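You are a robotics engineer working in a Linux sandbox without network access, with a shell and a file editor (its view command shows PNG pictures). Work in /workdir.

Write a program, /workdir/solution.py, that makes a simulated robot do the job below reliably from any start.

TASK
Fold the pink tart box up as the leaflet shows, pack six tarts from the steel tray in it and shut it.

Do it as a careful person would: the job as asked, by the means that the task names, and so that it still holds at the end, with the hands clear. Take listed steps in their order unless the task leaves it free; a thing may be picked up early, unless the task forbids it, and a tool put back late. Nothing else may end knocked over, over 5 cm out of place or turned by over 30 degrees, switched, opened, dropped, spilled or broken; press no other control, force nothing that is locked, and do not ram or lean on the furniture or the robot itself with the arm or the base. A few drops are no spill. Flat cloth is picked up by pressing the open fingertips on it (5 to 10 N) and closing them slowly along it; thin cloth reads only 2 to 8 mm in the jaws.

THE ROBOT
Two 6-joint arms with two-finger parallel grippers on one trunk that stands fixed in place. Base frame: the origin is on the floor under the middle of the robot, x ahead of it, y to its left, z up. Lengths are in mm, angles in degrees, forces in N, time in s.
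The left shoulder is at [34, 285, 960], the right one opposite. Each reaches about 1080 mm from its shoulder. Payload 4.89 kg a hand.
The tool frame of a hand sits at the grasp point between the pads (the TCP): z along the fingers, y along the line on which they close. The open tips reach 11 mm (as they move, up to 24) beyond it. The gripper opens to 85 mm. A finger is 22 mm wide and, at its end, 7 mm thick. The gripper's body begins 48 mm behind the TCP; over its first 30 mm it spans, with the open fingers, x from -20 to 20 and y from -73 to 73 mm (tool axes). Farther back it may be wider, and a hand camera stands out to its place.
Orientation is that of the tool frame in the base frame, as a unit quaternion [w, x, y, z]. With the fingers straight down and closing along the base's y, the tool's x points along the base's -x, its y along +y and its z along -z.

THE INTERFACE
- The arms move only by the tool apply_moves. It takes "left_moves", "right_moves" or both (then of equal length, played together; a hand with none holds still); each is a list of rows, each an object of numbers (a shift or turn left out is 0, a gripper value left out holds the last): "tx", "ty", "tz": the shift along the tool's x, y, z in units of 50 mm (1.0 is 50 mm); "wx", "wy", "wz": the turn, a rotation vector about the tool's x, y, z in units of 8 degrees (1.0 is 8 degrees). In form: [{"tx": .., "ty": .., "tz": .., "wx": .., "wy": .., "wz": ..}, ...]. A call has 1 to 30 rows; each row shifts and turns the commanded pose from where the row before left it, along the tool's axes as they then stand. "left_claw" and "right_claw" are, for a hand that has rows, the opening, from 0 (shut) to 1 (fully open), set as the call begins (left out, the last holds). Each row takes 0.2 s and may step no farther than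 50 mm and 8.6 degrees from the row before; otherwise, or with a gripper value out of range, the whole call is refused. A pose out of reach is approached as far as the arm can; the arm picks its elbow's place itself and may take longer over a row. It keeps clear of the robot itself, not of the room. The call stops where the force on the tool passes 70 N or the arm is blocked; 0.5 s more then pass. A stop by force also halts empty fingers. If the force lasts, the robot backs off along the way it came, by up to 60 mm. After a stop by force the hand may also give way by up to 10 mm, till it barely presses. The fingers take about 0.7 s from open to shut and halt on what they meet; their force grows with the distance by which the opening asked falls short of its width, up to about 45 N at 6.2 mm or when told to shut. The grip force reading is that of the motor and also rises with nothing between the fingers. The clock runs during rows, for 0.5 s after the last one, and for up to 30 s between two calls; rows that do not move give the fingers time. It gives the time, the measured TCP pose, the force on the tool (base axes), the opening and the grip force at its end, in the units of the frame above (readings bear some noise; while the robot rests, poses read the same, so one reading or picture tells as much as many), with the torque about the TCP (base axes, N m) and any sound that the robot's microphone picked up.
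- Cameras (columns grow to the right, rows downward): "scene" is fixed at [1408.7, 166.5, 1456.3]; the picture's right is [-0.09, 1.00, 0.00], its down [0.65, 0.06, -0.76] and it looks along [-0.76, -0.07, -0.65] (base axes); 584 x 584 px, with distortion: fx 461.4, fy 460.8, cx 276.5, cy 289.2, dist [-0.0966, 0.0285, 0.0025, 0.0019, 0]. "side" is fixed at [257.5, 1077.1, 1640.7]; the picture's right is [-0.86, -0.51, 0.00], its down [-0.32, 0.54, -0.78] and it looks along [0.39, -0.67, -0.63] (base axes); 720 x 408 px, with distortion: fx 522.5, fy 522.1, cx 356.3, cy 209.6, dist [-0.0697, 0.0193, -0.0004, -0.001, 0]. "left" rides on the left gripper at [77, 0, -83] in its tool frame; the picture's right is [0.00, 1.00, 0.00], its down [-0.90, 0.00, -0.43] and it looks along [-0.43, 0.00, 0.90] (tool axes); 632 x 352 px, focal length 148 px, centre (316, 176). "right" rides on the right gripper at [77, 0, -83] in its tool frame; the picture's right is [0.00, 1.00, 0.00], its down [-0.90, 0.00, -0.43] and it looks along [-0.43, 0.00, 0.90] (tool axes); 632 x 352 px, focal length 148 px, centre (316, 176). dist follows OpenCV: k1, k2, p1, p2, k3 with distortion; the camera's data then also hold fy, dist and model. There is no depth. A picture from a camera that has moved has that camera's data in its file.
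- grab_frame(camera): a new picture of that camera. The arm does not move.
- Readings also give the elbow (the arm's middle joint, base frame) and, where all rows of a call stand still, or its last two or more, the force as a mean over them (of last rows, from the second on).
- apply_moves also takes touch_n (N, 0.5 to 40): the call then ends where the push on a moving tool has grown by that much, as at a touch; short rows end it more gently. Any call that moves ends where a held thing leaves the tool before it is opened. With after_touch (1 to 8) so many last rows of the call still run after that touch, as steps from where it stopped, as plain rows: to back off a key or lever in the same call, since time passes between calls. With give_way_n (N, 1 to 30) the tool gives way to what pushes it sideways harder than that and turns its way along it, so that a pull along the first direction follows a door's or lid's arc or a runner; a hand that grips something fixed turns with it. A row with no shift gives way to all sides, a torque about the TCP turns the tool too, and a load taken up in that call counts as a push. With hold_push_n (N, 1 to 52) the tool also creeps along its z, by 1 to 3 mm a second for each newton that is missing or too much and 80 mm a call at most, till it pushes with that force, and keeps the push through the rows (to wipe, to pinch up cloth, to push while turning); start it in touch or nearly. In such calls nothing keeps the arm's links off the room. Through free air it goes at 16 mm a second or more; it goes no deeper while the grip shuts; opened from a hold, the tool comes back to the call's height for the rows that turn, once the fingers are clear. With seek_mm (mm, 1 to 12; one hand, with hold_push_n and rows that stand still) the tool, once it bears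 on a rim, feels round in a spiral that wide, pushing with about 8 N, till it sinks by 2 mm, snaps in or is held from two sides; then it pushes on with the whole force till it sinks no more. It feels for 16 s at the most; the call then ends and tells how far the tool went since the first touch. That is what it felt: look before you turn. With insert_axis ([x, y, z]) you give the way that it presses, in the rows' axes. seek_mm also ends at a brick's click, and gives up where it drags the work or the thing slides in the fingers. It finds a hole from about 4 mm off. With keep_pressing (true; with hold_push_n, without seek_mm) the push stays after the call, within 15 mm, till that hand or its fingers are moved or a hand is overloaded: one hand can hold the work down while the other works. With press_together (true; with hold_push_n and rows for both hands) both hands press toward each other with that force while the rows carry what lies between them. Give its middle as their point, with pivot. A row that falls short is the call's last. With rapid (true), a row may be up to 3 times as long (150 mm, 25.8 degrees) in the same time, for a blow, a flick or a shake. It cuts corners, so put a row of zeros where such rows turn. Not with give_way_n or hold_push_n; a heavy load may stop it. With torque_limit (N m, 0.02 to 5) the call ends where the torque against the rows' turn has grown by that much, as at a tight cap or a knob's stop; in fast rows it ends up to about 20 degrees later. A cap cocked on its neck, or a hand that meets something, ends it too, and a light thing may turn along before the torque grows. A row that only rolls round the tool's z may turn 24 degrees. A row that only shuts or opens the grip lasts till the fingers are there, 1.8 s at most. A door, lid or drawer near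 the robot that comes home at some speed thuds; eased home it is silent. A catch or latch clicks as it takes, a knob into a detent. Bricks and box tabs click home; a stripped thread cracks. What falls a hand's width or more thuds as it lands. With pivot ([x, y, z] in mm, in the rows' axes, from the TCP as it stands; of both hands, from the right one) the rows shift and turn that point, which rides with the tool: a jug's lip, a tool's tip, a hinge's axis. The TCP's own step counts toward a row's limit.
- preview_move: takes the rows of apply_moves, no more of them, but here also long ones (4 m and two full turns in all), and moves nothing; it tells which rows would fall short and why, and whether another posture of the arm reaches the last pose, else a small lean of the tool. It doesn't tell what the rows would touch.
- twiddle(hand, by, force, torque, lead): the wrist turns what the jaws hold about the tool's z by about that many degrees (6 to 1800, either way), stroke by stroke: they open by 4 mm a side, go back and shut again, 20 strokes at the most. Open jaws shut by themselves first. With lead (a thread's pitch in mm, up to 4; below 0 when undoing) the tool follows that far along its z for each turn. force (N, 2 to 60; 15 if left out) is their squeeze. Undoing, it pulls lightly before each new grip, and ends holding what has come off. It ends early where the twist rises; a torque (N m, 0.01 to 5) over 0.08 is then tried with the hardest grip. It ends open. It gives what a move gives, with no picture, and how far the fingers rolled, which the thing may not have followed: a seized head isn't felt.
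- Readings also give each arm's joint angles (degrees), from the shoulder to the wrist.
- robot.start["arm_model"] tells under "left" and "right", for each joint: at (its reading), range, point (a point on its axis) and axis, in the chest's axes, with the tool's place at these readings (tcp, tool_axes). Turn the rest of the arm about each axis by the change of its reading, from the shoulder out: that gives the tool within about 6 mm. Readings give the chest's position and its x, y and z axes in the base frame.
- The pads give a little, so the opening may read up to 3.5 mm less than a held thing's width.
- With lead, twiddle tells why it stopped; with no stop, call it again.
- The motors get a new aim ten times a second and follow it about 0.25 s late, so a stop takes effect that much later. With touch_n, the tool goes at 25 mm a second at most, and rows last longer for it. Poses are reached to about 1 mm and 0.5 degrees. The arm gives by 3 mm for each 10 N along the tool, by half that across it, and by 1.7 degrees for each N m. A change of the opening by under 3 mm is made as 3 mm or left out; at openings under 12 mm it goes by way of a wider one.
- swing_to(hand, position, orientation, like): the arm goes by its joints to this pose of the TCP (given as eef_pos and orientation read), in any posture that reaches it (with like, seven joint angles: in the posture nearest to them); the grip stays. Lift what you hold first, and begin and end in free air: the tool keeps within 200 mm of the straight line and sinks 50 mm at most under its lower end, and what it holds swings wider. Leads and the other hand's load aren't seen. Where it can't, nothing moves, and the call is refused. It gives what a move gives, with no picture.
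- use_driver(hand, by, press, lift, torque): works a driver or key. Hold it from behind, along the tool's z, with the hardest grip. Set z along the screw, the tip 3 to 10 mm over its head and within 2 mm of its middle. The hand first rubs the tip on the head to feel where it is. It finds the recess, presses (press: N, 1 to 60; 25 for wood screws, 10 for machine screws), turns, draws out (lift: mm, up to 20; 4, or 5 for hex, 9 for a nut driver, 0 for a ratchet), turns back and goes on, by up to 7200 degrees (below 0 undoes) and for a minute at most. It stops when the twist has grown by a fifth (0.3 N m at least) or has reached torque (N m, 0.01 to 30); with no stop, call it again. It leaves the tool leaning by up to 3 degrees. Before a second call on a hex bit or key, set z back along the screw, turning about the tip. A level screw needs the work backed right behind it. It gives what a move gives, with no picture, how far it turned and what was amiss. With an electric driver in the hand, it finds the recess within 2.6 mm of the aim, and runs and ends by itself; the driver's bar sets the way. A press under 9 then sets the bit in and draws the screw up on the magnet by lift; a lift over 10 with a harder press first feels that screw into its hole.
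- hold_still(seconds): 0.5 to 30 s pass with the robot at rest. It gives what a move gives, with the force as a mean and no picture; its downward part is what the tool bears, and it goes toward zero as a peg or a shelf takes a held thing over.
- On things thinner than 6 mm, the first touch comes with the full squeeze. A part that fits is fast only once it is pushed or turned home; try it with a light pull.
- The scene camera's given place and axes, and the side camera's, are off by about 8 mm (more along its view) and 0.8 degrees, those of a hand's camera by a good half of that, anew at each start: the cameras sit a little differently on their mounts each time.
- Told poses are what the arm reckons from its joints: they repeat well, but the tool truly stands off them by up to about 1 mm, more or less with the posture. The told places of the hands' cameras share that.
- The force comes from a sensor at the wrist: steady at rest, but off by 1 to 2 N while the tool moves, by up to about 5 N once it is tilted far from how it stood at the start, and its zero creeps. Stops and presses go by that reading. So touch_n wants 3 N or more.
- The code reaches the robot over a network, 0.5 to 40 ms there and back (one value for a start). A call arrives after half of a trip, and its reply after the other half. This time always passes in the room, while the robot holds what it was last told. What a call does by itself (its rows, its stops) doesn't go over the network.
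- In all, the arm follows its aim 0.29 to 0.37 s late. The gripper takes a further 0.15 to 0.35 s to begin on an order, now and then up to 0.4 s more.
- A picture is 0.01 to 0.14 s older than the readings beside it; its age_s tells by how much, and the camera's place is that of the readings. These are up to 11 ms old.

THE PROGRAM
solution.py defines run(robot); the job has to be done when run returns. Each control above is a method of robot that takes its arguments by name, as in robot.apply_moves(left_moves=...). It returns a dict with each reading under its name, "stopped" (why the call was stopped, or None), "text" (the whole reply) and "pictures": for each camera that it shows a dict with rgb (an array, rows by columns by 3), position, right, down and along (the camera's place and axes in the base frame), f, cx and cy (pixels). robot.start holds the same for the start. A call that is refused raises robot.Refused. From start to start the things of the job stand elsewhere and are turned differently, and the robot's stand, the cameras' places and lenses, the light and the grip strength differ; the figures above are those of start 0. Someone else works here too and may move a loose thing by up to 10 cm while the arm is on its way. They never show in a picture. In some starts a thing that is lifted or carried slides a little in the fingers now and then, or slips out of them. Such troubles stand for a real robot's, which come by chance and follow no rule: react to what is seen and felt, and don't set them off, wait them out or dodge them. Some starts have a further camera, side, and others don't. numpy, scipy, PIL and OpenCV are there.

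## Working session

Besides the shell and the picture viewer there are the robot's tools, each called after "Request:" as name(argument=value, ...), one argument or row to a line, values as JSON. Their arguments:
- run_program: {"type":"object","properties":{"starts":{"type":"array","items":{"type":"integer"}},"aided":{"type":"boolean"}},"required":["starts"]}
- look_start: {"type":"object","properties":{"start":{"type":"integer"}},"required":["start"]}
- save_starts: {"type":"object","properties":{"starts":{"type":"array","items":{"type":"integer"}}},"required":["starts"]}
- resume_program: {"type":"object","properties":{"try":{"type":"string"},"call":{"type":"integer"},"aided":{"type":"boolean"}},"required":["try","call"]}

Start 0 reads:
clock: 0.0
left_eef_pos: [609.0, 175.8, 994.3]
left_orientation: [0.0, 0.001, 1.0, 0.0]
left_contact_force: [0.0, 0.0, 0.0]
left_ft_torque: [0.0, 0.0, 0.0]
left_gripper_width: 85.1
left_gripper_force: 0.0
left_joint angles: [11.1, 15.9, 0.0, 93.8, 109.8, 90.0, 11.0]
left_elbow: [173.1, 390.9, 1369.0]
right_eef_pos: [565.0, -290.4, 1068.9]
right_orientation: [0.0, 0.0, 1.0, 0.0]
right_contact_force: [0.0, 0.0, 0.0]
right_ft_torque: [0.0, 0.0, 0.0]
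right_gripper_width: 85.1
right_gripper_force: 0.1
right_joint angles: [-0.5, 2.6, 0.0, 98.3, 100.8, 90.0, -0.5]
right_elbow: [78.9, -413.2, 1385.1]
chest position: [0.0, -0.1, 959.8]
chest axes: [[1.0, -0.0002, 0.0], [0.0002, 1.0, 0.0], [0.0, 0.0, 1.0]]
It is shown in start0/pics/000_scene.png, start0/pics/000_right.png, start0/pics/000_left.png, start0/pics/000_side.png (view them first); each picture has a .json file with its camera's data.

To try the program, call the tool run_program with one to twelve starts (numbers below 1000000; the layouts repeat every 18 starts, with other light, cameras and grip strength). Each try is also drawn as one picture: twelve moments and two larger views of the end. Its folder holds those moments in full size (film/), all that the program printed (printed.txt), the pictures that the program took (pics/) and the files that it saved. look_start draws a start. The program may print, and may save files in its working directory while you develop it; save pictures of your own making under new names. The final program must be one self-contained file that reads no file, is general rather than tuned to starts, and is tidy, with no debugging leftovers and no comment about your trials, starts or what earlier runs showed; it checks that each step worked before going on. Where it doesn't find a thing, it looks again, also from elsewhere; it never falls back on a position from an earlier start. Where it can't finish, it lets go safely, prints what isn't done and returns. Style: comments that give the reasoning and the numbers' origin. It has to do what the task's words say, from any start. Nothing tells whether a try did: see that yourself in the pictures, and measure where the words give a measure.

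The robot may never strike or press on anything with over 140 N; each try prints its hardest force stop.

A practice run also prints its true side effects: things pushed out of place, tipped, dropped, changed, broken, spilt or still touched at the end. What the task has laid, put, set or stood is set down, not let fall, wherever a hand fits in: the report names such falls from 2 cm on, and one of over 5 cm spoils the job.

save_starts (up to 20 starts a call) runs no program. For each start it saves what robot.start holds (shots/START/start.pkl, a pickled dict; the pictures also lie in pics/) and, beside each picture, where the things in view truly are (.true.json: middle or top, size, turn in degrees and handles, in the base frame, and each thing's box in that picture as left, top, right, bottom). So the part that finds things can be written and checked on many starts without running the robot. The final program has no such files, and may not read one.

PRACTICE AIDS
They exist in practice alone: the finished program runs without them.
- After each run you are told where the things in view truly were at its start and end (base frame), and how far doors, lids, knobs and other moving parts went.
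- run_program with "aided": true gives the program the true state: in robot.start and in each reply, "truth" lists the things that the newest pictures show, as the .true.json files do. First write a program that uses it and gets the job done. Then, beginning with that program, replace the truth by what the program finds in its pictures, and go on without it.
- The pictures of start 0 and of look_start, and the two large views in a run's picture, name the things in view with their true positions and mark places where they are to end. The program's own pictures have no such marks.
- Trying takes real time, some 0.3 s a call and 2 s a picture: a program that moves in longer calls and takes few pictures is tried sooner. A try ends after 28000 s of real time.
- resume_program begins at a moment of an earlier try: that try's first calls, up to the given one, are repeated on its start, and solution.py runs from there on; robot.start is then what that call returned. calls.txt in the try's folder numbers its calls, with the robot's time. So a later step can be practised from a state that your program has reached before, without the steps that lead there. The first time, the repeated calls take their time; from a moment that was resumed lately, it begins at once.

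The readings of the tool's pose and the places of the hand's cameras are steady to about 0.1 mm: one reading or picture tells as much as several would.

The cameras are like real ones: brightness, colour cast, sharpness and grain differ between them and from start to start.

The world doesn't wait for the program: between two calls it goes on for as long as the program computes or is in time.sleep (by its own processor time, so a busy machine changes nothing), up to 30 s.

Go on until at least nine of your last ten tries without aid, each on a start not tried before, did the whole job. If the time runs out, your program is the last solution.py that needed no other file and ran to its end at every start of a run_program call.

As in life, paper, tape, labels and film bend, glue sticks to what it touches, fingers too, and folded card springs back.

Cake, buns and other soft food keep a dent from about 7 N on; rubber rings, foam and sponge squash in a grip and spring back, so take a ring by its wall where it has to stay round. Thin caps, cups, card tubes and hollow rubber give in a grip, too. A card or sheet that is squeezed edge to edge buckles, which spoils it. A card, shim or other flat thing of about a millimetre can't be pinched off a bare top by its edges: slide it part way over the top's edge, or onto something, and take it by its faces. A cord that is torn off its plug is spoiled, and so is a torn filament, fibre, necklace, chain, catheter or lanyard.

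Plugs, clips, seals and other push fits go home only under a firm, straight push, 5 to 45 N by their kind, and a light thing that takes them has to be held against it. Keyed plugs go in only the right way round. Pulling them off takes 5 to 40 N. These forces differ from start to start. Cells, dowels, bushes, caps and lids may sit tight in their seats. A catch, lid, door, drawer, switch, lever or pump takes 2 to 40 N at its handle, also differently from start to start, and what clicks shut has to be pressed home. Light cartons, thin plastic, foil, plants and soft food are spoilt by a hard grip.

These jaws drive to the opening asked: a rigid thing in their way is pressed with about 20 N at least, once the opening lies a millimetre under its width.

```bash
cd /workdir; ls -laR . | head -60; nproc; free -g; python3 -c "import sys, numpy, scipy, cv2, PIL; print(sys.version, numpy.__version__, scipy.__version__, cv2.__version__, PIL.__version__)"
```

```text
.:
total 16
drwxr-xr-x  4 agent agent 4096 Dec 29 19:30 .
drwxr-xr-x 22 root  root  4096 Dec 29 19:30 ..
drwxr-xr-x  2 agent agent 4096 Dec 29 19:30 pics
drwxr-xr-x  3 agent agent 4096 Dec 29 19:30 start0

./pics:
total 8
drwxr-xr-x 2 agent agent 4096 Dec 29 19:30 .
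drwxr-xr-x 4 agent agent 4096 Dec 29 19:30 ..

./start0:
total 12
drwxr-xr-x 3 agent agent 4096 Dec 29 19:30 .
drwxr-xr-x 4 agent agent 4096 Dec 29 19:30 ..
drwxr-xr-x 2 agent agent 4096 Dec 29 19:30 pics

./start0/pics:
total 1592
drwxr-xr-x 2 agent agent   4096 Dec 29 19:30 .
drwxr-xr-x 3 agent agent   4096 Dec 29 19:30 ..
-rw-r--r-- 1 agent agent    189 Jan  1  1970 000_left.json
-rw-r--r-- 1 agent agent 321501 Jan  1  1970 000_left.png
-rw-r--r-- 1 agent agent    194 Jan  1  1970 000_right.json
-rw-r--r-- 1 agent agent 313994 Jan  1  1970 000_right.png
-rw-r--r-- 1 agent agent    274 Jan  1  1970 000_scene.json
-rw-r--r-- 1 agent agent 538199 Jan  1  1970 000_scene.png
-rw-r--r-- 1 agent agent    277 Jan  1  1970 000_side.json
-rw-r--r-- 1 agent agent 424539 Jan  1  1970 000_side.png
2
               total        used        free      shared  buff/cache   available
Mem:               3           0           3           0           0           3
Swap:              0           0           0
3.13.15 (main, Aug  5 2026, 12:25:43) [GCC 15.3.0] 2.3.5 1.16.1 4.12.0 12.3.0
```

View /workdir/start0/pics/000_scene.png

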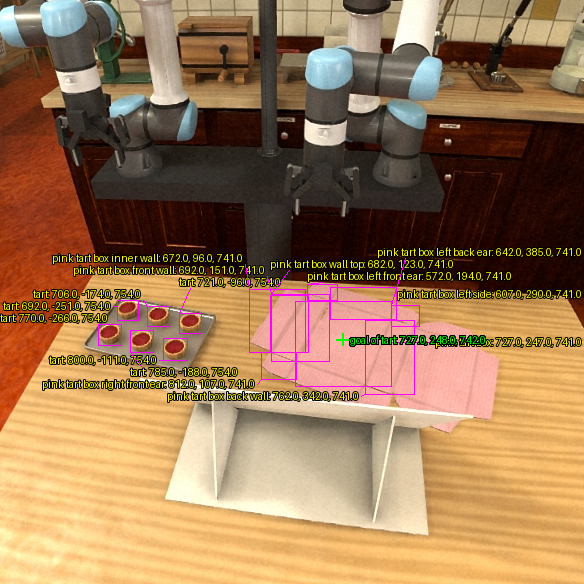

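View /workdir/start0/pics/000_side.png

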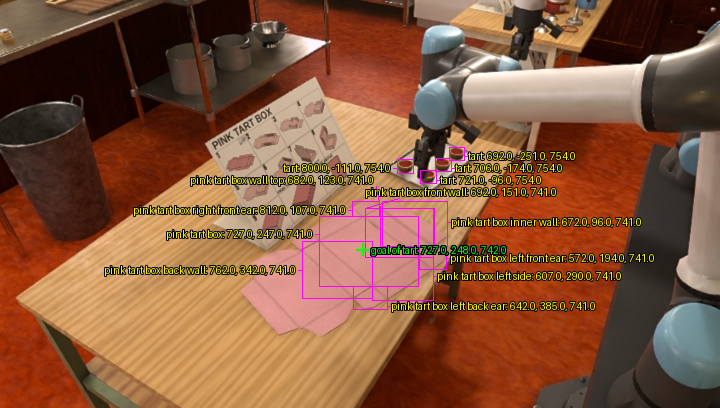

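View /workdir/start0/pics/000_left.png

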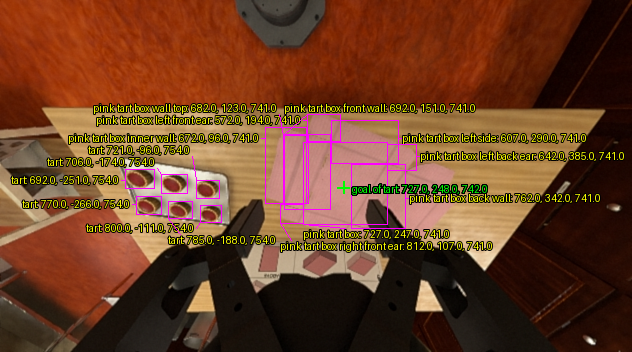

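View /workdir/start0/pics/000_right.png

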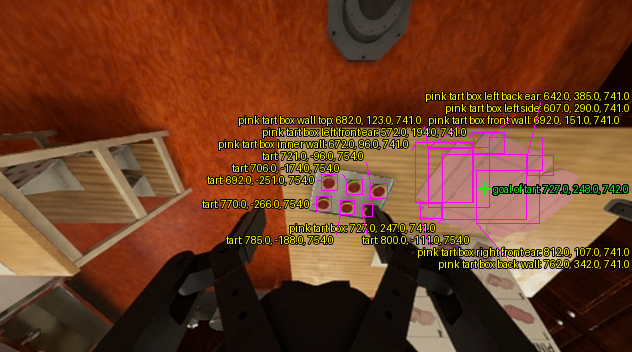

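Request:
save_starts(
  starts=[0,1,2,3,4,5,6,7,8,9,10,11,12,13,14,15,16,17],
)

```text
shots/0: start.pkl, pics/000_scene.true.json, pics/000_right.true.json, pics/000_left.true.json, pics/000_side.true.json
shots/1: start.pkl, pics/000_scene.true.json, pics/000_right.true.json, pics/000_left.true.json, pics/000_side.true.json
shots/2: start.pkl, pics/000_scene.true.json, pics/000_right.true.json, pics/000_left.true.json, pics/000_side.true.json
shots/3: start.pkl, pics/000_scene.true.json, pics/000_right.true.json, pics/000_left.true.json, pics/000_side.true.json
shots/4: start.pkl, pics/000_scene.true.json, pics/000_right.true.json, pics/000_left.true.json, pics/000_side.true.json
shots/5: start.pkl, pics/000_scene.true.json, pics/000_right.true.json, pics/000_left.true.json, pics/000_side.true.json
shots/6: start.pkl, pics/000_scene.true.json, pics/000_right.true.json, pics/000_left.true.json, pics/000_side.true.json
shots/7: start.pkl, pics/000_scene.true.json, pics/000_right.true.json, pics/000_left.true.json, pics/000_side.true.json
shots/8: start.pkl, pics/000_scene.true.json, pics/000_right.true.json, pics/000_left.true.json, pics/000_side.true.json
shots/9: start.pkl, pics/000_scene.true.json, pics/000_right.true.json, pics/000_left.true.json, pics/000_side.true.json
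shots/10: start.pkl, pics/000_scene.true.json, pics/000_right.true.json, pics/000_left.true.json, pics/000_side.true.json
shots/11: start.pkl, pics/000_scene.true.json, pics/000_right.true.json, pics/000_left.true.json, pics/000_side.true.json
shots/12: start.pkl, pics/000_scene.true.json, pics/000_right.true.json, pics/000_left.true.json, pics/000_side.true.json
shots/13: start.pkl, pics/000_scene.true.json, pics/000_right.true.json, pics/000_left.true.json, pics/000_side.true.json
shots/14: start.pkl, pics/000_scene.true.json, pics/000_right.true.json, pics/000_left.true.json, pics/000_side.true.json
shots/15: start.pkl, pics/000_scene.true.json, pics/000_right.true.json, pics/000_left.true.json, pics/000_side.true.json
shots/16: start.pkl, pics/000_scene.true.json, pics/000_right.true.json, pics/000_left.true.json, pics/000_side.true.json
shots/17: start.pkl, pics/000_scene.true.json, pics/000_right.true.json, pics/000_left.true.json, pics/000_side.true.json
```

```bash
cd /workdir; cat start0/pics/*.json; ls -R shots | head -50
```

```text
{"position": [532.5, 175.7, 1076.3], "right": [0.0, 1.0, 0.001], "down": [0.9027, -0.0004, 0.4302], "along": [0.4302, 0.0009, -0.9027], "f": 147.9, "cx": 316.0, "cy": 176.0, "age_s": 0.032}{"position": [487.7, -290.0, 1151.3], "right": [-0.0009, 1.0, 0.0005], "down": [0.9027, 0.0006, 0.4301], "along": [0.4301, 0.0008, -0.9027], "f": 147.9, "cx": 316.0, "cy": 176.0, "age_s": 0.025}{"position": [1408.7, 166.5, 1456.3], "right": [-0.0854, 0.9963, 0.0], "down": [0.6469, 0.0554, -0.7606], "along": [-0.7578, -0.065, -0.6492], "f": 461.4, "cx": 276.5, "cy": 289.2, "fy": 460.8, "dist": [-0.0966, 0.0285, 0.0025, 0.0019, 0], "model": "radial", "age_s": 0.026}{"position": [257.5, 1077.1, 1640.7], "right": [-0.8621, -0.5068, 0.0], "down": [-0.3189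, 0.5426, -0.7771], "along": [0.3938, -0.6699, -0.6294], "f": 522.5, "cx": 356.3, "cy": 209.6, "fy": 522.1, "dist": [-0.0697, 0.0193, -0.0004, -0.001, 0], "model": "radial", "age_s": 0.025}shots:
0
1
10
11
12
13
14
15
16
17
2
3
4
5
6
7
8
9

shots/0:
pics
start.pkl

shots/0/pics:
000_left.json
000_left.png
000_left.true.json
000_right.json
000_right.png
000_right.true.json
000_scene.json
000_scene.png
000_scene.true.json
000_side.json
000_side.png
000_side.true.json

shots/1:
pics
start.pkl

shots/1/pics:
000_left.json
000_left.png
000_left.true.json
000_right.json
000_right.png
000_right.true.json
000_scene.json
```

```bash
cd /workdir; cat shots/0/pics/000_scene.true.json; echo; cat shots/0/pics/000_side.true.json; echo; python3 -c "
import pickle
s=pickle.load(open('shots/0/start.pkl','rb'))
for k,v in s.items():
    if k=='pictures':
        for c,p in v.items(): print(c,{a:(b if a!='rgb' else b.shape) for a,b in p.items()})
    else: print(k,v)
"
```

```text
{"time_s": 0.0, "things": [{"name": "pink tart box", "centre": [727.0, 247.0, 741.0], "size": [202.0, 151.0, 2.0], "yaw": -20.0, "tilt": 0, "foot_top_z": [740.0, 742.0], "box": [295, 301, 391, 386]}, {"name": "tart", "centre": [800.0, -111.0, 754.0], "size": [48.0, 48.0, 20.0], "yaw": 104.0, "tilt": 0, "foot_top_z": [744.0, 764.0], "box": [163, 338, 187, 360]}, {"name": "pink tart box inside", "top": [727.0, 248.0, 742.0], "size": [176.0, 116.0], "yaw": -20.0}, {"name": "tart", "centre": [770.0, -266.0, 754.0], "size": [48.0, 48.0, 20.0], "yaw": 12.0, "tilt": 0, "foot_top_z": [744.0, 764.0], "box": [98, 324, 121, 345]}, {"name": "tart", "centre": [692.0, -251.0, 754.0], "size": [48.0, 48.0, 20.0], "yaw": -11.0, "tilt": 0, "foot_top_z": [744.0, 764.0], "box": [117, 300, 138, 320]}, {"name": "tart", "centre": [706.0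, -174.0, 754.0], "size": [48.0, 48.0, 20.0], "yaw": 35.0, "tilt": 0, "foot_top_z": [744.0, 764.0], "box": [147, 306, 169, 326]}, {"name": "tart", "centre": [785.0, -188.0, 754.0], "size": [48.0, 48.0, 20.0], "yaw": 58.0, "tilt": 0, "foot_top_z": [744.0, 764.0], "box": [130, 330, 153, 352]}, {"name": "tart", "centre": [721.0, -96.0, 754.0], "size": [48.0, 48.0, 20.0], "yaw": 81.0, "tilt": 0, "foot_top_z": [744.0, 764.0], "box": [179, 313, 201, 333]}, {"name": "pink tart box left front ear", "centre": [572.0, 194.0, 741.0], "handles": [[575.0, 169.0, 741.0]], "moves": "turns", "axis": [-0.94, 0.34, 0.0], "pivot": [582.0, 222.0, 741.0], "now": -0.0, "shut_open": [90.0, 0.0], "box": [307, 284, 337, 300]}, {"name": "pink tart box front wall", "centre": [692.0, 151.0, 741.0], "moves": "turns", "axis": [-0.94, 0.34, 0.0], "pivot": [701.0, 176.0, 741.0], "now": -0.0, "shut_open": [90.0, 0.0], "box": [271, 294, 329, 361]}, {"name": "pink tart box wall top", "centre": [682.0, 123.0, 741.0], "moves": "turns", "axis": [-0.94, 0.34, 0.0], "pivot": [683.0, 126.0, 741.0], "now": -0.0, "shut_open": [90.0, 0.0], "box": [270, 295, 308, 352]}, {"name": "pink tart box inner wall", "centre": [672.0, 96.0, 741.0], "handles": [[666.0, 80.0, 741.0]], "moves": "turns", "axis": [-0.94, 0.34, 0.0], "pivot": [681.0, 121.0, 741.0], "now": -0.0, "shut_open": [90.0, 0.0], "box": [249, 289, 305, 352]}, {"name": "pink tart box left side", "centre": [607.0, 290.0, 741.0], "moves": "turns", "axis": [0.34, 0.94, 0.0], "pivot": [632.0, 281.0, 741.0], "now": 0.0, "shut_open": [90.0, 0.0], "box": [330, 287, 396, 319]}, {"name": "pink tart box left back ear", "centre": [642.0, 385.0, 741.0], "handles": [[659.0, 402.0, 741.0]], "moves": "turns", "axis": [0.94, -0.34, 0.0], "pivot": [631.0, 359.0, 741.0], "now":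 0.0, "shut_open": [90.0, 0.0], "box": [391, 305, 419, 326]}, {"name": "pink tart box right front ear", "centre": [812.0, 107.0, 741.0], "handles": [[800.0, 87.0, 741.0]], "moves": "turns", "axis": [-0.94, 0.34, 0.0], "pivot": [823.0, 134.0, 741.0], "now": -0.0, "shut_open": [90.0, 0.0], "box": [261, 352, 296, 379]}, {"name": "pink tart box back wall", "centre": [762.0, 342.0, 741.0], "moves": "turns", "axis": [0.94, -0.34, 0.0], "pivot": [753.0, 318.0, 741.0], "now": -0.0, "shut_open": [90.0, 0.0], "box": [365, 320, 414, 394]}]}
{"time_s": 0.0, "things": [{"name": "pink tart box", "centre": [727.0, 247.0, 741.0], "size": [202.0, 151.0, 2.0], "yaw": -20.0, "tilt": 0, "foot_top_z": [740.0, 742.0], "box": [319, 216, 418, 286]}, {"name": "tart", "centre": [800.0, -111.0, 754.0], "size": [48.0, 48.0, 20.0], "yaw": 104.0, "tilt": 0, "foot_top_z": [744.0, 764.0], "box": [397, 159, 413, 173]}, {"name": "pink tart box inside", "top": [727.0, 248.0, 742.0], "size": [176.0, 116.0], "yaw": -20.0}, {"name": "tart", "centre": [770.0, -266.0, 754.0], "size": [48.0, 48.0, 20.0], "yaw": 12.0, "tilt": 0, "foot_top_z": [744.0, 764.0]}, {"name": "tart", "centre": [692.0, -251.0, 754.0], "size": [48.0, 48.0, 20.0], "yaw": -11.0, "tilt": 0, "foot_top_z": [744.0, 764.0], "box": [449, 147, 464, 160]}, {"name": "tart", "centre": [706.0, -174.0, 754.0], "size": [48.0, 48.0, 20.0], "yaw": 35.0, "tilt": 0, "foot_top_z": [744.0, 764.0], "box": [435, 158, 451, 171]}, {"name": "tart", "centre": [785.0, -188.0, 754.0], "size": [48.0, 48.0, 20.0], "yaw": 58.0, "tilt": 0, "foot_top_z": [744.0, 764.0]}, {"name": "tart", "centre": [721.0, -96.0, 754.0], "size": [48.0, 48.0, 20.0], "yaw": 81.0, "tilt": 0, "foot_top_z": [744.0, 764.0], "box": [420, 170, 436, 183]}, {"name": "pink tart box left front ear", "centre":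 [572.0, 194.0, 741.0], "handles": [[575.0, 169.0, 741.0]], "moves": "turns", "axis": [-0.94, 0.34, 0.0], "pivot": [582.0, 222.0, 741.0], "now": -0.0, "shut_open": [90.0, 0.0], "box": [419, 247, 446, 269]}, {"name": "pink tart box front wall", "centre": [692.0, 151.0, 741.0], "moves": "turns", "axis": [-0.94, 0.34, 0.0], "pivot": [701.0, 176.0, 741.0], "now": -0.0, "shut_open": [90.0, 0.0], "box": [365, 208, 433, 257]}, {"name": "pink tart box wall top", "centre": [682.0, 123.0, 741.0], "moves": "turns", "axis": [-0.94, 0.34, 0.0], "pivot": [683.0, 126.0, 741.0], "now": -0.0, "shut_open": [90.0, 0.0], "box": [380, 208, 434, 247]}, {"name": "pink tart box inner wall", "centre": [672.0, 96.0, 741.0], "handles": [[666.0, 80.0, 741.0]], "moves": "turns", "axis": [-0.94, 0.34, 0.0], "pivot": [681.0, 121.0, 741.0], "now": -0.0, "shut_open": [90.0, 0.0], "box": [382, 201, 447, 246]}, {"name": "pink tart box left side", "centre": [607.0, 290.0, 741.0], "moves": "turns", "axis": [0.34, 0.94, 0.0], "pivot": [632.0, 281.0, 741.0], "now": 0.0, "shut_open": [90.0, 0.0], "box": [372, 257, 433, 300]}, {"name": "pink tart box left back ear", "centre": [642.0, 385.0, 741.0], "handles": [[659.0, 402.0, 741.0]], "moves": "turns", "axis": [0.94, -0.34, 0.0], "pivot": [631.0, 359.0, 741.0], "now": 0.0, "shut_open": [90.0, 0.0], "box": [353, 286, 387, 309]}, {"name": "pink tart box right front ear", "centre": [812.0, 107.0, 741.0], "handles": [[800.0, 87.0, 741.0]], "moves": "turns", "axis": [-0.94, 0.34, 0.0], "pivot": [823.0, 134.0, 741.0], "now": -0.0, "shut_open": [90.0, 0.0], "box": [352, 201, 379, 216]}, {"name": "pink tart box back wall", "centre": [762.0, 342.0, 741.0], "moves": "turns", "axis": [0.94, -0.34, 0.0], "pivot": [753.0, 318.0, 741.0], "now": -0.0, "shut_open": [90.0, 0.0],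 "box": [302, 241, 372, 298]}]}
stopped None
text clock: 0.0
left_eef_pos: [609.0, 175.8, 994.3]
left_orientation: [0.0, 0.001, 1.0, 0.0]
left_contact_force: [0.0, 0.0, 0.0]
left_ft_torque: [0.0, 0.0, 0.0]
left_gripper_width: 85.1
left_gripper_force: 0.0
left_joint angles: [11.1, 15.9, 0.0, 93.8, 109.8, 90.0, 11.0]
left_elbow: [173.1, 390.9, 1369.0]
right_eef_pos: [565.0, -290.4, 1068.9]
right_orientation: [0.0, 0.0, 1.0, 0.0]
right_contact_force: [0.0, 0.0, 0.0]
right_ft_torque: [0.0, 0.0, 0.0]
right_gripper_width: 85.1
right_gripper_force: 0.1
right_joint angles: [-0.5, 2.6, 0.0, 98.3, 100.8, 90.0, -0.5]
right_elbow: [78.9, -413.2, 1385.1]
chest position: [0.0, -0.1, 959.8]
chest axes: [[1.0, -0.0002, 0.0], [0.0002, 1.0, 0.0], [0.0, 0.0, 1.0]]
clock 0.0
left_eef_pos [609.0, 175.8, 994.3]
left_orientation [0.0, 0.001, 1.0, 0.0]
left_contact_force [0.0, 0.0, 0.0]
left_ft_torque [0.0, 0.0, 0.0]
left_gripper_width 85.1
left_gripper_force 0.0
left_joint angles [11.1, 15.9, 0.0, 93.8, 109.8, 90.0, 11.0]
left_elbow [173.1, 390.9, 1369.0]
right_eef_pos [565.0, -290.4, 1068.9]
right_orientation [0.0, 0.0, 1.0, 0.0]
right_contact_force [0.0, 0.0, 0.0]
right_ft_torque [0.0, 0.0, 0.0]
right_gripper_width 85.1
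right_gripper_force 0.1
right_joint angles [-0.5, 2.6, 0.0, 98.3, 100.8, 90.0, -0.5]
right_elbow [78.9, -413.2, 1385.1]
chest position [0.0, -0.1, 959.8]
chest axes [[1.0, -0.0002, 0.0], [0.0002, 1.0, 0.0], [0.0, 0.0, 1.0]]
scene {'position': array([1408.7,  166.5, 1456.3]), 'right': array([-0.0854,  0.9963,  0.    ]), 'down': array([ 0.6469,  0.0554, -0.7606]), 'along': array([-0.7578, -0.065 , -0.6492]), 'f': 461.4, 'cx': 276.5, 'cy': 289.2, 'fy': 460.8, 'dist': array([-0.0966,  0.0285,  0.0025,  0.0019,  0.    ]), 'model': 'radial', 'age_s': 0.026, 'rgb': (584, 584, 3)}
right {'position': array([ 487.7, -290. , 1151.3]), 'right': array([-9.e-04,  1.e+00,  5.e-04]), 'down': array([9.027e-01, 6.000e-04, 4.301e-01]), 'along': array([ 4.301e-01,  8.000e-04, -9.027e-01]), 'f': 147.9, 'cx': 316.0, 'cy': 176.0, 'age_s': 0.025, 'rgb': (352, 632, 3)}
left {'position': array([ 532.5,  175.7, 1076.3]), 'right': array([0.   , 1.   , 0.001]), 'down': array([ 9.027e-01, -4.000e-04,  4.302e-01]), 'along': array([ 4.302e-01,  9.000e-04, -9.027e-01]), 'f': 147.9, 'cx': 316.0, 'cy': 176.0, 'age_s': 0.032, 'rgb': (352, 632, 3)}
side {'position': array([ 257.5, 1077.1, 1640.7]), 'right': array([-0.8621, -0.5068,  0.    ]), 'down': array([-0.3189,  0.5426, -0.7771]), 'along': array([ 0.3938, -0.6699, -0.6294]), 'f': 522.5, 'cx': 356.3, 'cy': 209.6, 'fy': 522.1, 'dist': array([-0.0697,  0.0193, -0.0004, -0.001 ,  0.    ]), 'model': 'radial', 'age_s': 0.025, 'rgb': (408, 720, 3)}
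arm_model {'left': {'at': [11.09, 15.94, 0.0, 93.82, 109.8, 90.01, 11.04], 'range': [[-170.0, 170.0], [-95.0, 112.0], [0.0, 0.0], [2.0, 164.0], [-66.0, 273.0], [-170.0, 170.0], [-175.0, 175.0]], 'point': [[60.0, 420.0, 0.0], [33.5, 284.6, 0.0], [33.5, 284.6, 0.0], [173.2, 390.7, 408.7], [535.2, 319.8, 276.1], [510.8, 195.1, 276.1], [609.0, 175.9, 176.2]], 'axis': [[0.0, 0.0, -1.0], [0.1923, 0.9813, 0.0], [0.0, 0.0, 0.0], [0.1923, 0.9813, 0.0], [-0.1923, -0.9813, 0.0], [0.9813, -0.1923, 0.0007], [-0.0007, 0.0, 1.0]], 'slides': [False, False, False, False, False, False, False], 'tcp': [609.1, 175.9, 34.2], 'tool_axes': [[-1.0, 0.0008, -0.0007], [0.0008, 1.0, 0.0], [0.0007, 0.0, -1.0]]}, 'right': {'at': [-0.49, 2.55, 0.0, 98.27, 100.84, 90.02, -0.49], 'range': [[-170.0, 170.0], [-95.0, 112.0], [0.0, 0.0], [2.0, 164.0], [-66.0, 273.0], [-170.0, 170.0], [-175.0, 175.0]], 'point': [[60.0, -420.0, 0.0], [61.2, -282.0, 0.0], [61.2, -282.0, 0.0], [79.0, -413.2, 424.6], [464.0, -416.4, 350.9], [465.1, -289.5, 350.9], [565.1, -290.3, 251.0]], 'axis': [[0.0, 0.0, 1.0], [0.0085, 1.0, 0.0], [0.0, 0.0, 0.0], [0.0085, 1.0, 0.0], [-0.0085, -1.0, 0.0], [-1.0, 0.0085, -0.0001], [0.0001, -0.0003, -1.0]], 'slides': [False, False, False, False, False, False, False], 'tcp': [565.1, -290.4, 108.9], 'tool_axes': [[-1.0, 0.0, -0.0001], [0.0, 1.0, -0.0003], [0.0001, -0.0003, -1.0]]}}
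```

```bash
cd /workdir; mkdir -p v; python3 -c "
from PIL import Image
im=Image.open('shots/0/pics/000_side.png'); im.crop((180,60,480,350)).resize((1200,1160),Image.LANCZOS).save('v/a.png')
ims=[Image.open(f'shots/{i}/pics/000_scene.png') for i in range(18)]
print([i.size for i in ims])
W=Image.new('RGB',(6*330,3*330))
for k,i in enumerate(ims):
    i=i.copy(); i.thumbnail((330,330)); W.paste(i,((k%6)*330,(k//6)*330))
W.save('v/b.png')
"
```

```text
[(584, 584), (584, 584), (584, 584), (584, 584), (584, 584), (584, 584), (584, 584), (584, 584), (584, 584), (584, 584), (584, 584), (584, 584), (584, 584), (584, 584), (584, 584), (584, 584), (584, 584), (584, 584)]
```

View /workdir/v/a.png

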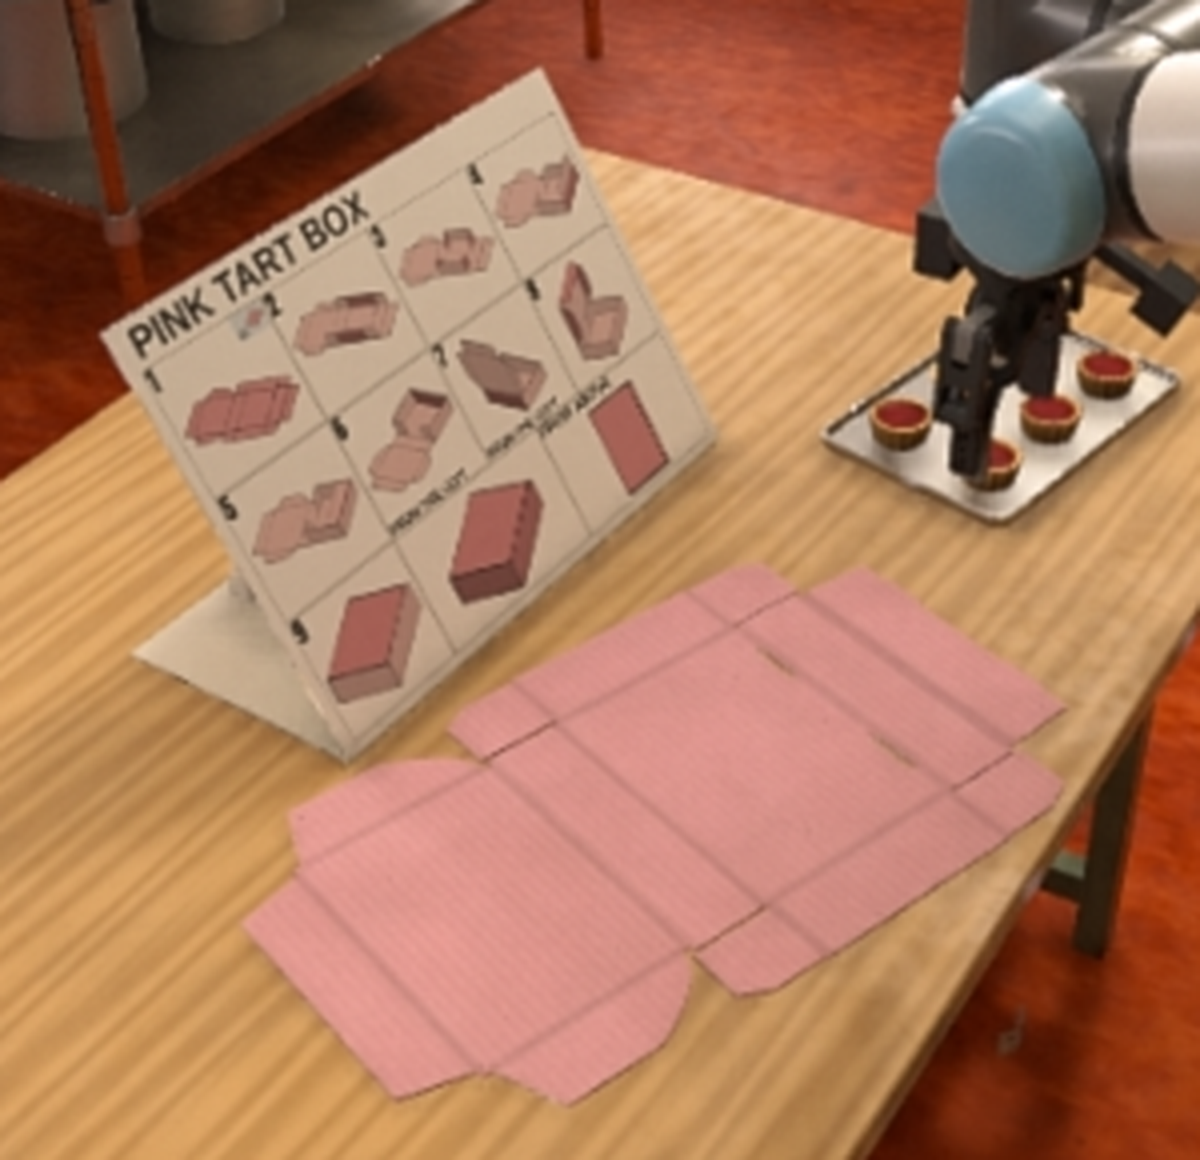

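View /workdir/v/b.png

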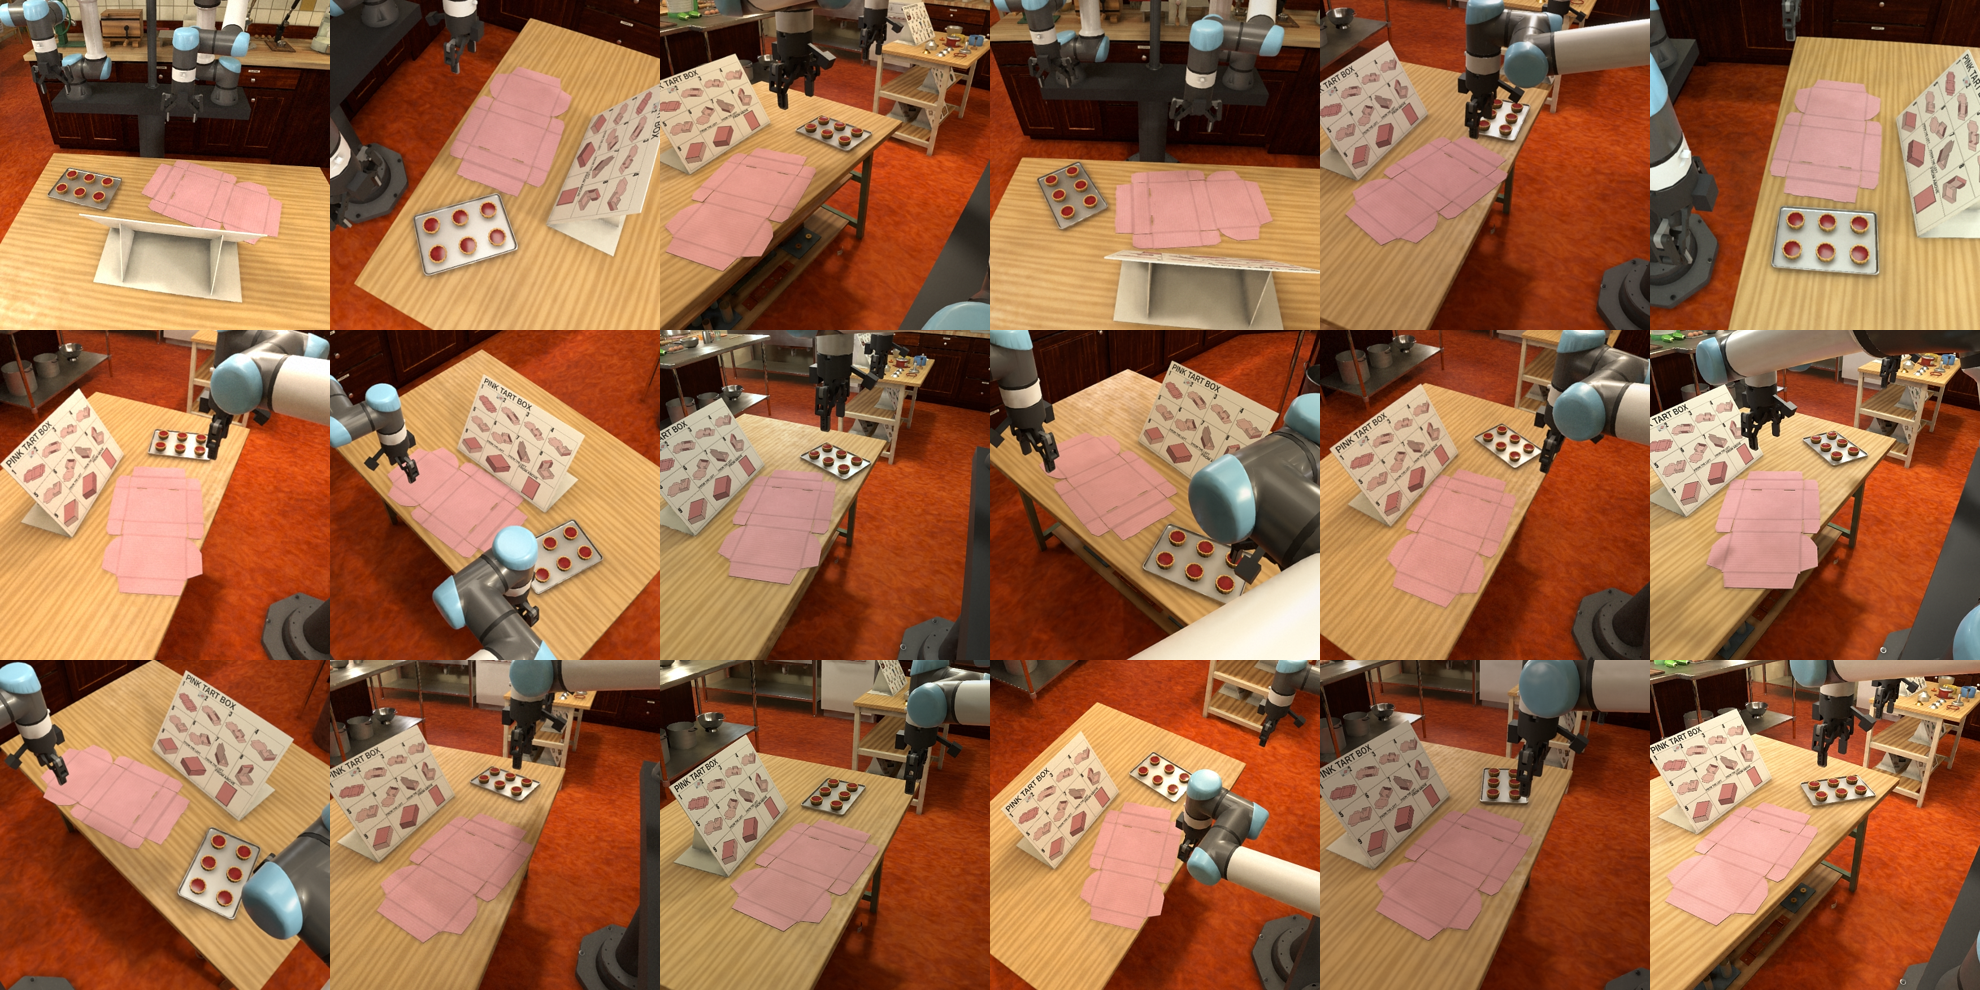

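```bash
cd /workdir; python3 -c "
import json,glob,pickle
import numpy as np
for i in range(18):
    th={}
    tarts=set()
    for f in glob.glob(f'shots/{i}/pics/*.true.json'):
        for t in json.load(open(f))['things']:
            if t['name']=='tart': tarts.add(tuple(t['centre'])); sz=t['size']
            else: th[t['name']]=t
    s=pickle.load(open(f'shots/{i}/start.pkl','rb'))
    b=th['pink tart box']
    print(i,b['centre'],b['size'],b['yaw'],'tarts',len(tarts),np.mean(list(tarts),0).round(),sz,'L',s['left_eef_pos'],'R',s['right_eef_pos'],s['chest position'],list(s['pictures']), s['pictures']['scene']['position'], round(s['pictures']['scene']['f']))
    print('    ',[k.replace('pink tart box ','') for k in th])
"
```

```text
0 [727.0, 247.0, 741.0] [202.0, 151.0, 2.0] -20.0 tarts 6 [ 746. -181.  754.] [48.0, 48.0, 20.0] L [609.0, 175.8, 994.3] R [565.0, -290.4, 1068.9] [0.0, -0.1, 959.8] ['scene', 'right', 'left', 'side'] [1408.7  166.5 1456.3] 461
     ['pink tart box', 'inside', 'left front ear', 'front wall', 'wall top', 'inner wall', 'left side', 'left back ear', 'right front ear', 'back wall']
1 [757.0, 132.0, 741.0] [202.0, 151.0, 2.0] 3.0 tarts 6 [ 776. -207.  754.] [48.0, 48.0, 20.0] L [598.8, 151.9, 986.1] R [633.8, -315.7, 1034.1] [-0.1, 0.1, 960.0] ['scene', 'right', 'left', 'side'] [ 941.4 -422.3 1573.8] 563
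     ['pink tart box', 'inside', 'left side', 'left back ear', 'left front ear', 'back wall', 'left lid wing', 'front wall', 'wall top', 'lid']
2 [714.0, 112.0, 741.0] [202.0, 151.0, 2.0] 18.0 tarts 6 [ 702. -286.  754.] [48.0, 48.0, 20.0] L [551.4, 99.0, 1052.5] R [613.4, -374.9, 1039.2] [-0.0, 0.1, 960.1] ['scene', 'right', 'left', 'side'] [  99.6  628.7 1342.6] 573
     ['pink tart box', 'inside', 'left side', 'left back ear', 'steel tray', 'left front ear', 'left lid wing', 'back wall', 'front wall', 'lid']
3 [785.0, 90.0, 741.0] [202.0, 151.0, 2.0] 6.0 tarts 6 [ 756. -257.  754.] [48.0, 48.0, 20.0] L [670.9, 139.3, 981.7] R [507.2, -321.3, 1022.8] [-0.1, -0.0, 960.0] ['scene', 'right', 'left', 'side'] [1335.9   39.7 1498.6] 500
     ['pink tart box', 'inside', 'left back ear', 'left side', 'back wall', 'left lid wing', 'left front ear', 'lid', 'front wall', 'wall top']
4 [811.0, 294.0, 741.0] [202.0, 151.0, 2.0] -21.0 tarts 6 [750. -62. 754.] [48.0, 48.0, 20.0] L [661.1, 395.8, 1031.0] R [626.6, -248.4, 1002.3] [-0.1, -0.0, 960.1] ['scene', 'right', 'left', 'side'] [ 376.4 1172.8 1591.1] 738
     ['pink tart box', 'inside', 'left side', 'left back ear', 'left front ear', 'left lid wing', 'steel tray', 'back wall', 'front wall', 'lid']
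5 [710.0, 94.0, 741.0] [202.0, 151.0, 2.0] -4.0 tarts 6 [ 727. -212.  754.] [48.0, 48.0, 20.0] L [604.1, 187.0, 1076.2] R [530.9, -387.4, 1069.6] [0.0, -0.1, 959.9] ['scene', 'right', 'left', 'side'] [ 737.3 -622.8 1531.2] 640
     ['pink tart box', 'inside', 'left back ear', 'left side', 'back wall', 'left lid wing', 'lid', 'left front ear', 'front wall', 'lid flap']
6 [777.0, 85.0, 741.0] [202.0, 151.0, 2.0] 22.0 tarts 6 [ 822. -251.  754.] [48.0, 48.0, 20.0] L [610.4, 96.1, 1058.7] R [604.8, -419.4, 1027.0] [0.0, 0.0, 960.0] ['scene', 'right', 'left', 'side'] [ 505.3  666.9 1476.9] 515
     ['pink tart box', 'inside', 'left back ear', 'left side', 'left lid wing', 'back wall', 'left front ear', 'lid', 'front wall', 'steel tray']
7 [774.0, 88.0, 741.0] [202.0, 151.0, 2.0] 8.0 tarts 6 [ 854. -243.  754.] [48.0, 48.0, 20.0] L [622.7, 185.3, 986.1] R [551.3, -322.0, 1032.8] [-0.0, 0.1, 960.0] ['scene', 'right', 'left', 'side'] [ 300.4 -517.9 1931.1] 738
     ['pink tart box', 'inside', 'left back ear', 'left lid wing', 'left side', 'back wall', 'lid', 'left front ear', 'lid flap', 'front wall']
8 [727.0, 31.0, 741.0] [202.0, 151.0, 2.0] 17.0 tarts 6 [ 683. -278.  754.] [48.0, 48.0, 20.0] L [557.2, 59.2, 1076.2] R [573.6, -394.3, 1055.9] [-0.1, 0.0, 960.0] ['scene', 'right', 'left', 'side'] [ 316.5  657.5 1339.6] 499
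     ['pink tart box', 'inside', 'left back ear', 'left side', 'steel tray', 'left lid wing', 'back wall', 'left front ear', 'lid', 'front wall']
9 [780.0, 136.0, 741.0] [202.0, 151.0, 2.0] -10.0 tarts 6 [ 734. -225.  754.] [48.0, 48.0, 20.0] L [547.1, 121.8, 1009.5] R [605.1, -403.0, 1033.2] [0.0, -0.1, 960.0] ['scene', 'right', 'left', 'side'] [ 256.9 -469.1 1495.4] 632
     ['pink tart box', 'inside', 'left front ear', 'left side', 'left back ear', 'front wall', 'wall top', 'steel tray', 'inner wall', 'back wall']
10 [770.0, 184.0, 741.0] [202.0, 151.0, 2.0] 7.0 tarts 6 [ 782. -211.  754.] [48.0, 48.0, 20.0] L [543.1, 139.8, 1043.1] R [572.9, -366.4, 1033.5] [-0.1, 0.2, 959.9] ['scene', 'right', 'left', 'side'] [ 455.   716.5 1512.3] 514
     ['pink tart box', 'inside', 'left side', 'left front ear', 'left back ear', 'left lid wing', 'steel tray', 'front wall', 'wall top', 'back wall']
11 [670.0, 113.0, 741.0] [202.0, 151.0, 2.0] 32.0 tarts 6 [ 675. -314.  754.] [48.0, 48.0, 20.0] L [659.1, 127.0, 978.4] R [522.8, -419.2, 1016.3] [0.3, -0.1, 960.1] ['scene', 'right', 'left', 'side'] [ 176.7  686.3 1361.1] 533
     ['pink tart box', 'inside', 'back wall', 'front wall', 'left side', 'right side', 'wall top', 'left back ear', 'right back ear', 'left front ear']
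12 [774.0, 215.0, 741.0] [202.0, 151.0, 2.0] 15.0 tarts 6 [ 794. -171.  754.] [48.0, 48.0, 20.0] L [588.5, 281.7, 973.4] R [693.9, -347.2, 1041.2] [0.1, -0.0, 960.2] ['scene', 'right', 'left', 'side'] [ 372.7 -327.1 1648.3] 598
     ['pink tart box', 'inside', 'left back ear', 'left lid wing', 'left side', 'back wall', 'lid', 'left front ear', 'lid flap', 'front wall']
13 [659.0, 216.0, 741.0] [202.0, 151.0, 2.0] -12.0 tarts 6 [ 698. -213.  754.] [48.0, 48.0, 20.0] L [541.2, 145.0, 1055.9] R [571.8, -271.3, 1032.1] [0.2, -0.1, 960.0] ['scene', 'right', 'left', 'side'] [ 370.5  833.4 1401.8] 546
     ['pink tart box', 'inside', 'left front ear', 'steel tray', 'left side', 'front wall', 'wall top', 'inner wall', 'left back ear', 'back wall']
14 [812.0, 78.0, 741.0] [202.0, 151.0, 2.0] -6.0 tarts 6 [ 905. -287.  754.] [48.0, 48.0, 20.0] L [552.6, 92.3, 1051.8] R [597.6, -328.6, 1059.2] [0.1, -0.1, 960.0] ['scene', 'right', 'left', 'side'] [ 398.4 1019.1 1504.6] 738
     ['pink tart box', 'inside', 'left side', 'left front ear', 'left back ear', 'left lid wing', 'front wall', 'back wall', 'wall top', 'inner wall']
15 [820.0, 205.0, 741.0] [202.0, 151.0, 2.0] 19.0 tarts 6 [ 906. -136.  754.] [48.0, 48.0, 20.0] L [586.5, 256.8, 1012.7] R [562.4, -230.2, 1074.2] [-0.1, 0.2, 960.1] ['scene', 'right', 'left', 'side'] [ 410.   775.1 1938.7] 652
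     ['pink tart box', 'inside', 'left back ear', 'left lid wing', 'left side', 'back wall', 'lid', 'left front ear', 'lid flap', 'front wall']
16 [777.0, 62.0, 741.0] [202.0, 151.0, 2.0] -6.0 tarts 6 [ 805. -307.  754.] [48.0, 48.0, 20.0] L [600.8, 126.7, 1045.4] R [511.3, -421.4, 1024.0] [0.1, -0.1, 960.1] ['scene', 'right', 'left', 'side'] [ 465.8  710.4 1393.8] 572
     ['pink tart box', 'inside', 'left side', 'left back ear', 'left front ear', 'left lid wing', 'back wall', 'front wall', 'lid', 'wall top']
17 [735.0, 244.0, 741.0] [202.0, 151.0, 2.0] 11.0 tarts 6 [ 690. -149.  754.] [48.0, 48.0, 20.0] L [537.2, 160.2, 1046.3] R [588.2, -254.2, 1038.6] [-0.1, -0.0, 960.2] ['scene', 'right', 'left', 'side'] [ 168.9  777.  1380.2] 572
     ['pink tart box', 'inside', 'left side', 'left front ear', 'steel tray', 'left back ear', 'front wall', 'wall top', 'inner wall', 'back wall']
```

```bash
cd /workdir; python3 -c "
import json,glob,pickle
import numpy as np
# all parts in the box frame
parts={}
for i in range(18):
    th={}
    for f in glob.glob(f'shots/{i}/pics/*.true.json'):
        for t in json.load(open(f))['things']:
            th[t['name']]=t
    b=th['pink tart box']; c=np.array(b['centre']); a=np.radians(b['yaw'])
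    R=np.array([[np.cos(a),np.sin(a),0],[-np.sin(a),np.cos(a),0],[0,0,1]])
    for k,t in th.items():
        if 'pivot' in t:
            parts.setdefault(k,[]).append(np.r_[R@(t['centre']-c),R@(t['pivot']-c),R@np.array(t['axis']),t['shut_open'],R@(t['handles'][0]-c) if 'handles' in t else [0,0,0]])
        elif k not in('tart','pink tart box','pink tart box inside'): print(i,t)
np.set_printoptions(suppress=True,linewidth=200)
for k,v in parts.items(): print(k.ljust(32),len(v),np.mean(v,0).round(1))
"
```

```text
2 {'name': 'steel tray', 'centre': [703.0, -286.0, 746.0], 'size': [170.0, 250.0, 12.0], 'yaw': 88.0, 'tilt': 0, 'foot_top_z': [740.0, 752.0], 'box': [144, 150, 229, 224]}
4 {'name': 'steel tray', 'centre': [750.0, -62.0, 746.0], 'size': [170.0, 250.0, 12.0], 'yaw': 2.0, 'tilt': 0, 'foot_top_z': [740.0, 752.0], 'box': [79, 139, 204, 201]}
6 {'name': 'steel tray', 'centre': [822.0, -251.0, 746.0], 'size': [170.0, 250.0, 12.0], 'yaw': -75.0, 'tilt': 0, 'foot_top_z': [740.0, 752.0], 'box': [156, 159, 235, 233]}
8 {'name': 'steel tray', 'centre': [683.0, -278.0, 746.0], 'size': [170.0, 250.0, 12.0], 'yaw': -108.0, 'tilt': 0, 'foot_top_z': [740.0, 752.0], 'box': [177, 132, 241, 215]}
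9 {'name': 'steel tray', 'centre': [734.0, -225.0, 746.0], 'size': [170.0, 250.0, 12.0], 'yaw': 16.0, 'tilt': 0, 'foot_top_z': [740.0, 752.0], 'box': [141, 171, 245, 237]}
10 {'name': 'steel tray', 'centre': [782.0, -211.0, 746.0], 'size': [170.0, 250.0, 12.0], 'yaw': 68.0, 'tilt': 0, 'foot_top_z': [740.0, 752.0], 'box': [176, 172, 239, 242]}
13 {'name': 'steel tray', 'centre': [698.0, -213.0, 746.0], 'size': [170.0, 250.0, 12.0], 'yaw': -104.0, 'tilt': 0, 'foot_top_z': [740.0, 752.0], 'box': [160, 145, 229, 226]}
17 {'name': 'steel tray', 'centre': [690.0, -149.0, 746.0], 'size': [170.0, 250.0, 12.0], 'yaw': 144.0, 'tilt': 0, 'foot_top_z': [740.0, 752.0], 'box': [161, 143, 262, 219]}
pink tart box left front ear     18 [-127.3 -102.     0.  -128.   -72.8    0.    -1.    -0.     0.    90.     0.  -116.6 -124.6    0. ]
pink tart box front wall         18 [   0.1 -102.     0.     0.2  -75.6    0.    -1.    -0.     0.    90.     0.     0.     0.     0. ]
pink tart box wall top           10 [   0.4 -131.     0.     0.3 -128.2    0.    -1.    -0.     0.    90.     0.     0.     0.     0. ]
pink tart box inner wall         5 [   0.2 -159.9    0.     0.3 -133.8    0.    -1.    -0.     0.    90.     0.     0.5 -177.6    0. ]
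pink tart box left side          18 [-127.6   -0.1    0.  -101.1   -0.     0.    -0.     1.     0.    90.     0.     0.     0.     0. ]
pink tart box left back ear      18 [-127.3  101.3    0.  -128.2   72.5    0.     1.     0.     0.    90.     0.  -116.9  123.4    0. ]
pink tart box right front ear    1 [ 127.8 -102.5    0.   128.9  -73.4    0.    -1.    -0.     0.    90.     0.   123.3 -125.4    0. ]
pink tart box back wall          18 [ -0.1 102.    0.   -0.1  75.7   0.    1.    0.    0.   90.    0.    0.    0.    0. ]
pink tart box left lid wing      13 [-117.6  203.     0.   -97.1  199.8    0.    -0.     1.     0.    90.     0.  -134.2  215.4    0. ]
pink tart box lid                11 [  0.4 199.5   0.    0.2 128.    0.    1.   -0.    0.   90.    0.    0.    0.    0. ]
pink tart box lid flap           4 [  0.3 292.6   0.    0.8 270.7   0.    1.   -0.    0.   90.    0.    0.5 307.6   0. ]
pink tart box right side         1 [128.2   1.3   0.  101.2   1.6   0.    0.   -1.    0.   90.    0.    0.    0.    0. ]
pink tart box right back ear     1 [126.6 102.5   0.  127.4  73.7   0.    1.    0.    0.   90.    0.  122.8 124.9   0. ]
```

Request:
look_start(
  start=7,
)

```text
clock: 0.0
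left_eef_pos: [622.7, 185.3, 986.1]
left_orientation: [0.0, 0.0, 1.0, 0.0]
left_contact_force: [0.0, 0.0, 0.0]
left_ft_torque: [0.0, 0.0, 0.0]
left_gripper_width: 85.0
left_gripper_force: 0.1
left_joint angles: [9.9, 17.5, 0.0, 93.0, 110.4, 90.0, 10.0]
left_elbow: [183.9, 390.9, 1365.0]
right_eef_pos: [551.3, -322.0, 1032.8]
right_orientation: [-0.001, 0.001, 1.0, 0.0]
right_contact_force: [0.0, 0.0, 0.0]
right_ft_torque: [0.0, 0.0, 0.0]
right_gripper_width: 85.0
right_gripper_force: 0.0
right_joint angles: [-4.3, 0.9, 0.0, 105.4, 106.2, 90.0, -4.2]
right_elbow: [67.0, -414.1, 1385.0]
chest position: [-0.0, 0.1, 960.0]
chest axes: [[1.0, 0.0, 0.0], [0.0, 1.0, 0.0], [0.0, 0.0, 1.0]]
pictures: runs/002_start7/pics/000_scene.png, runs/002_start7/pics/000_right.png, runs/002_start7/pics/000_left.png, runs/002_start7/pics/000_side.png
```

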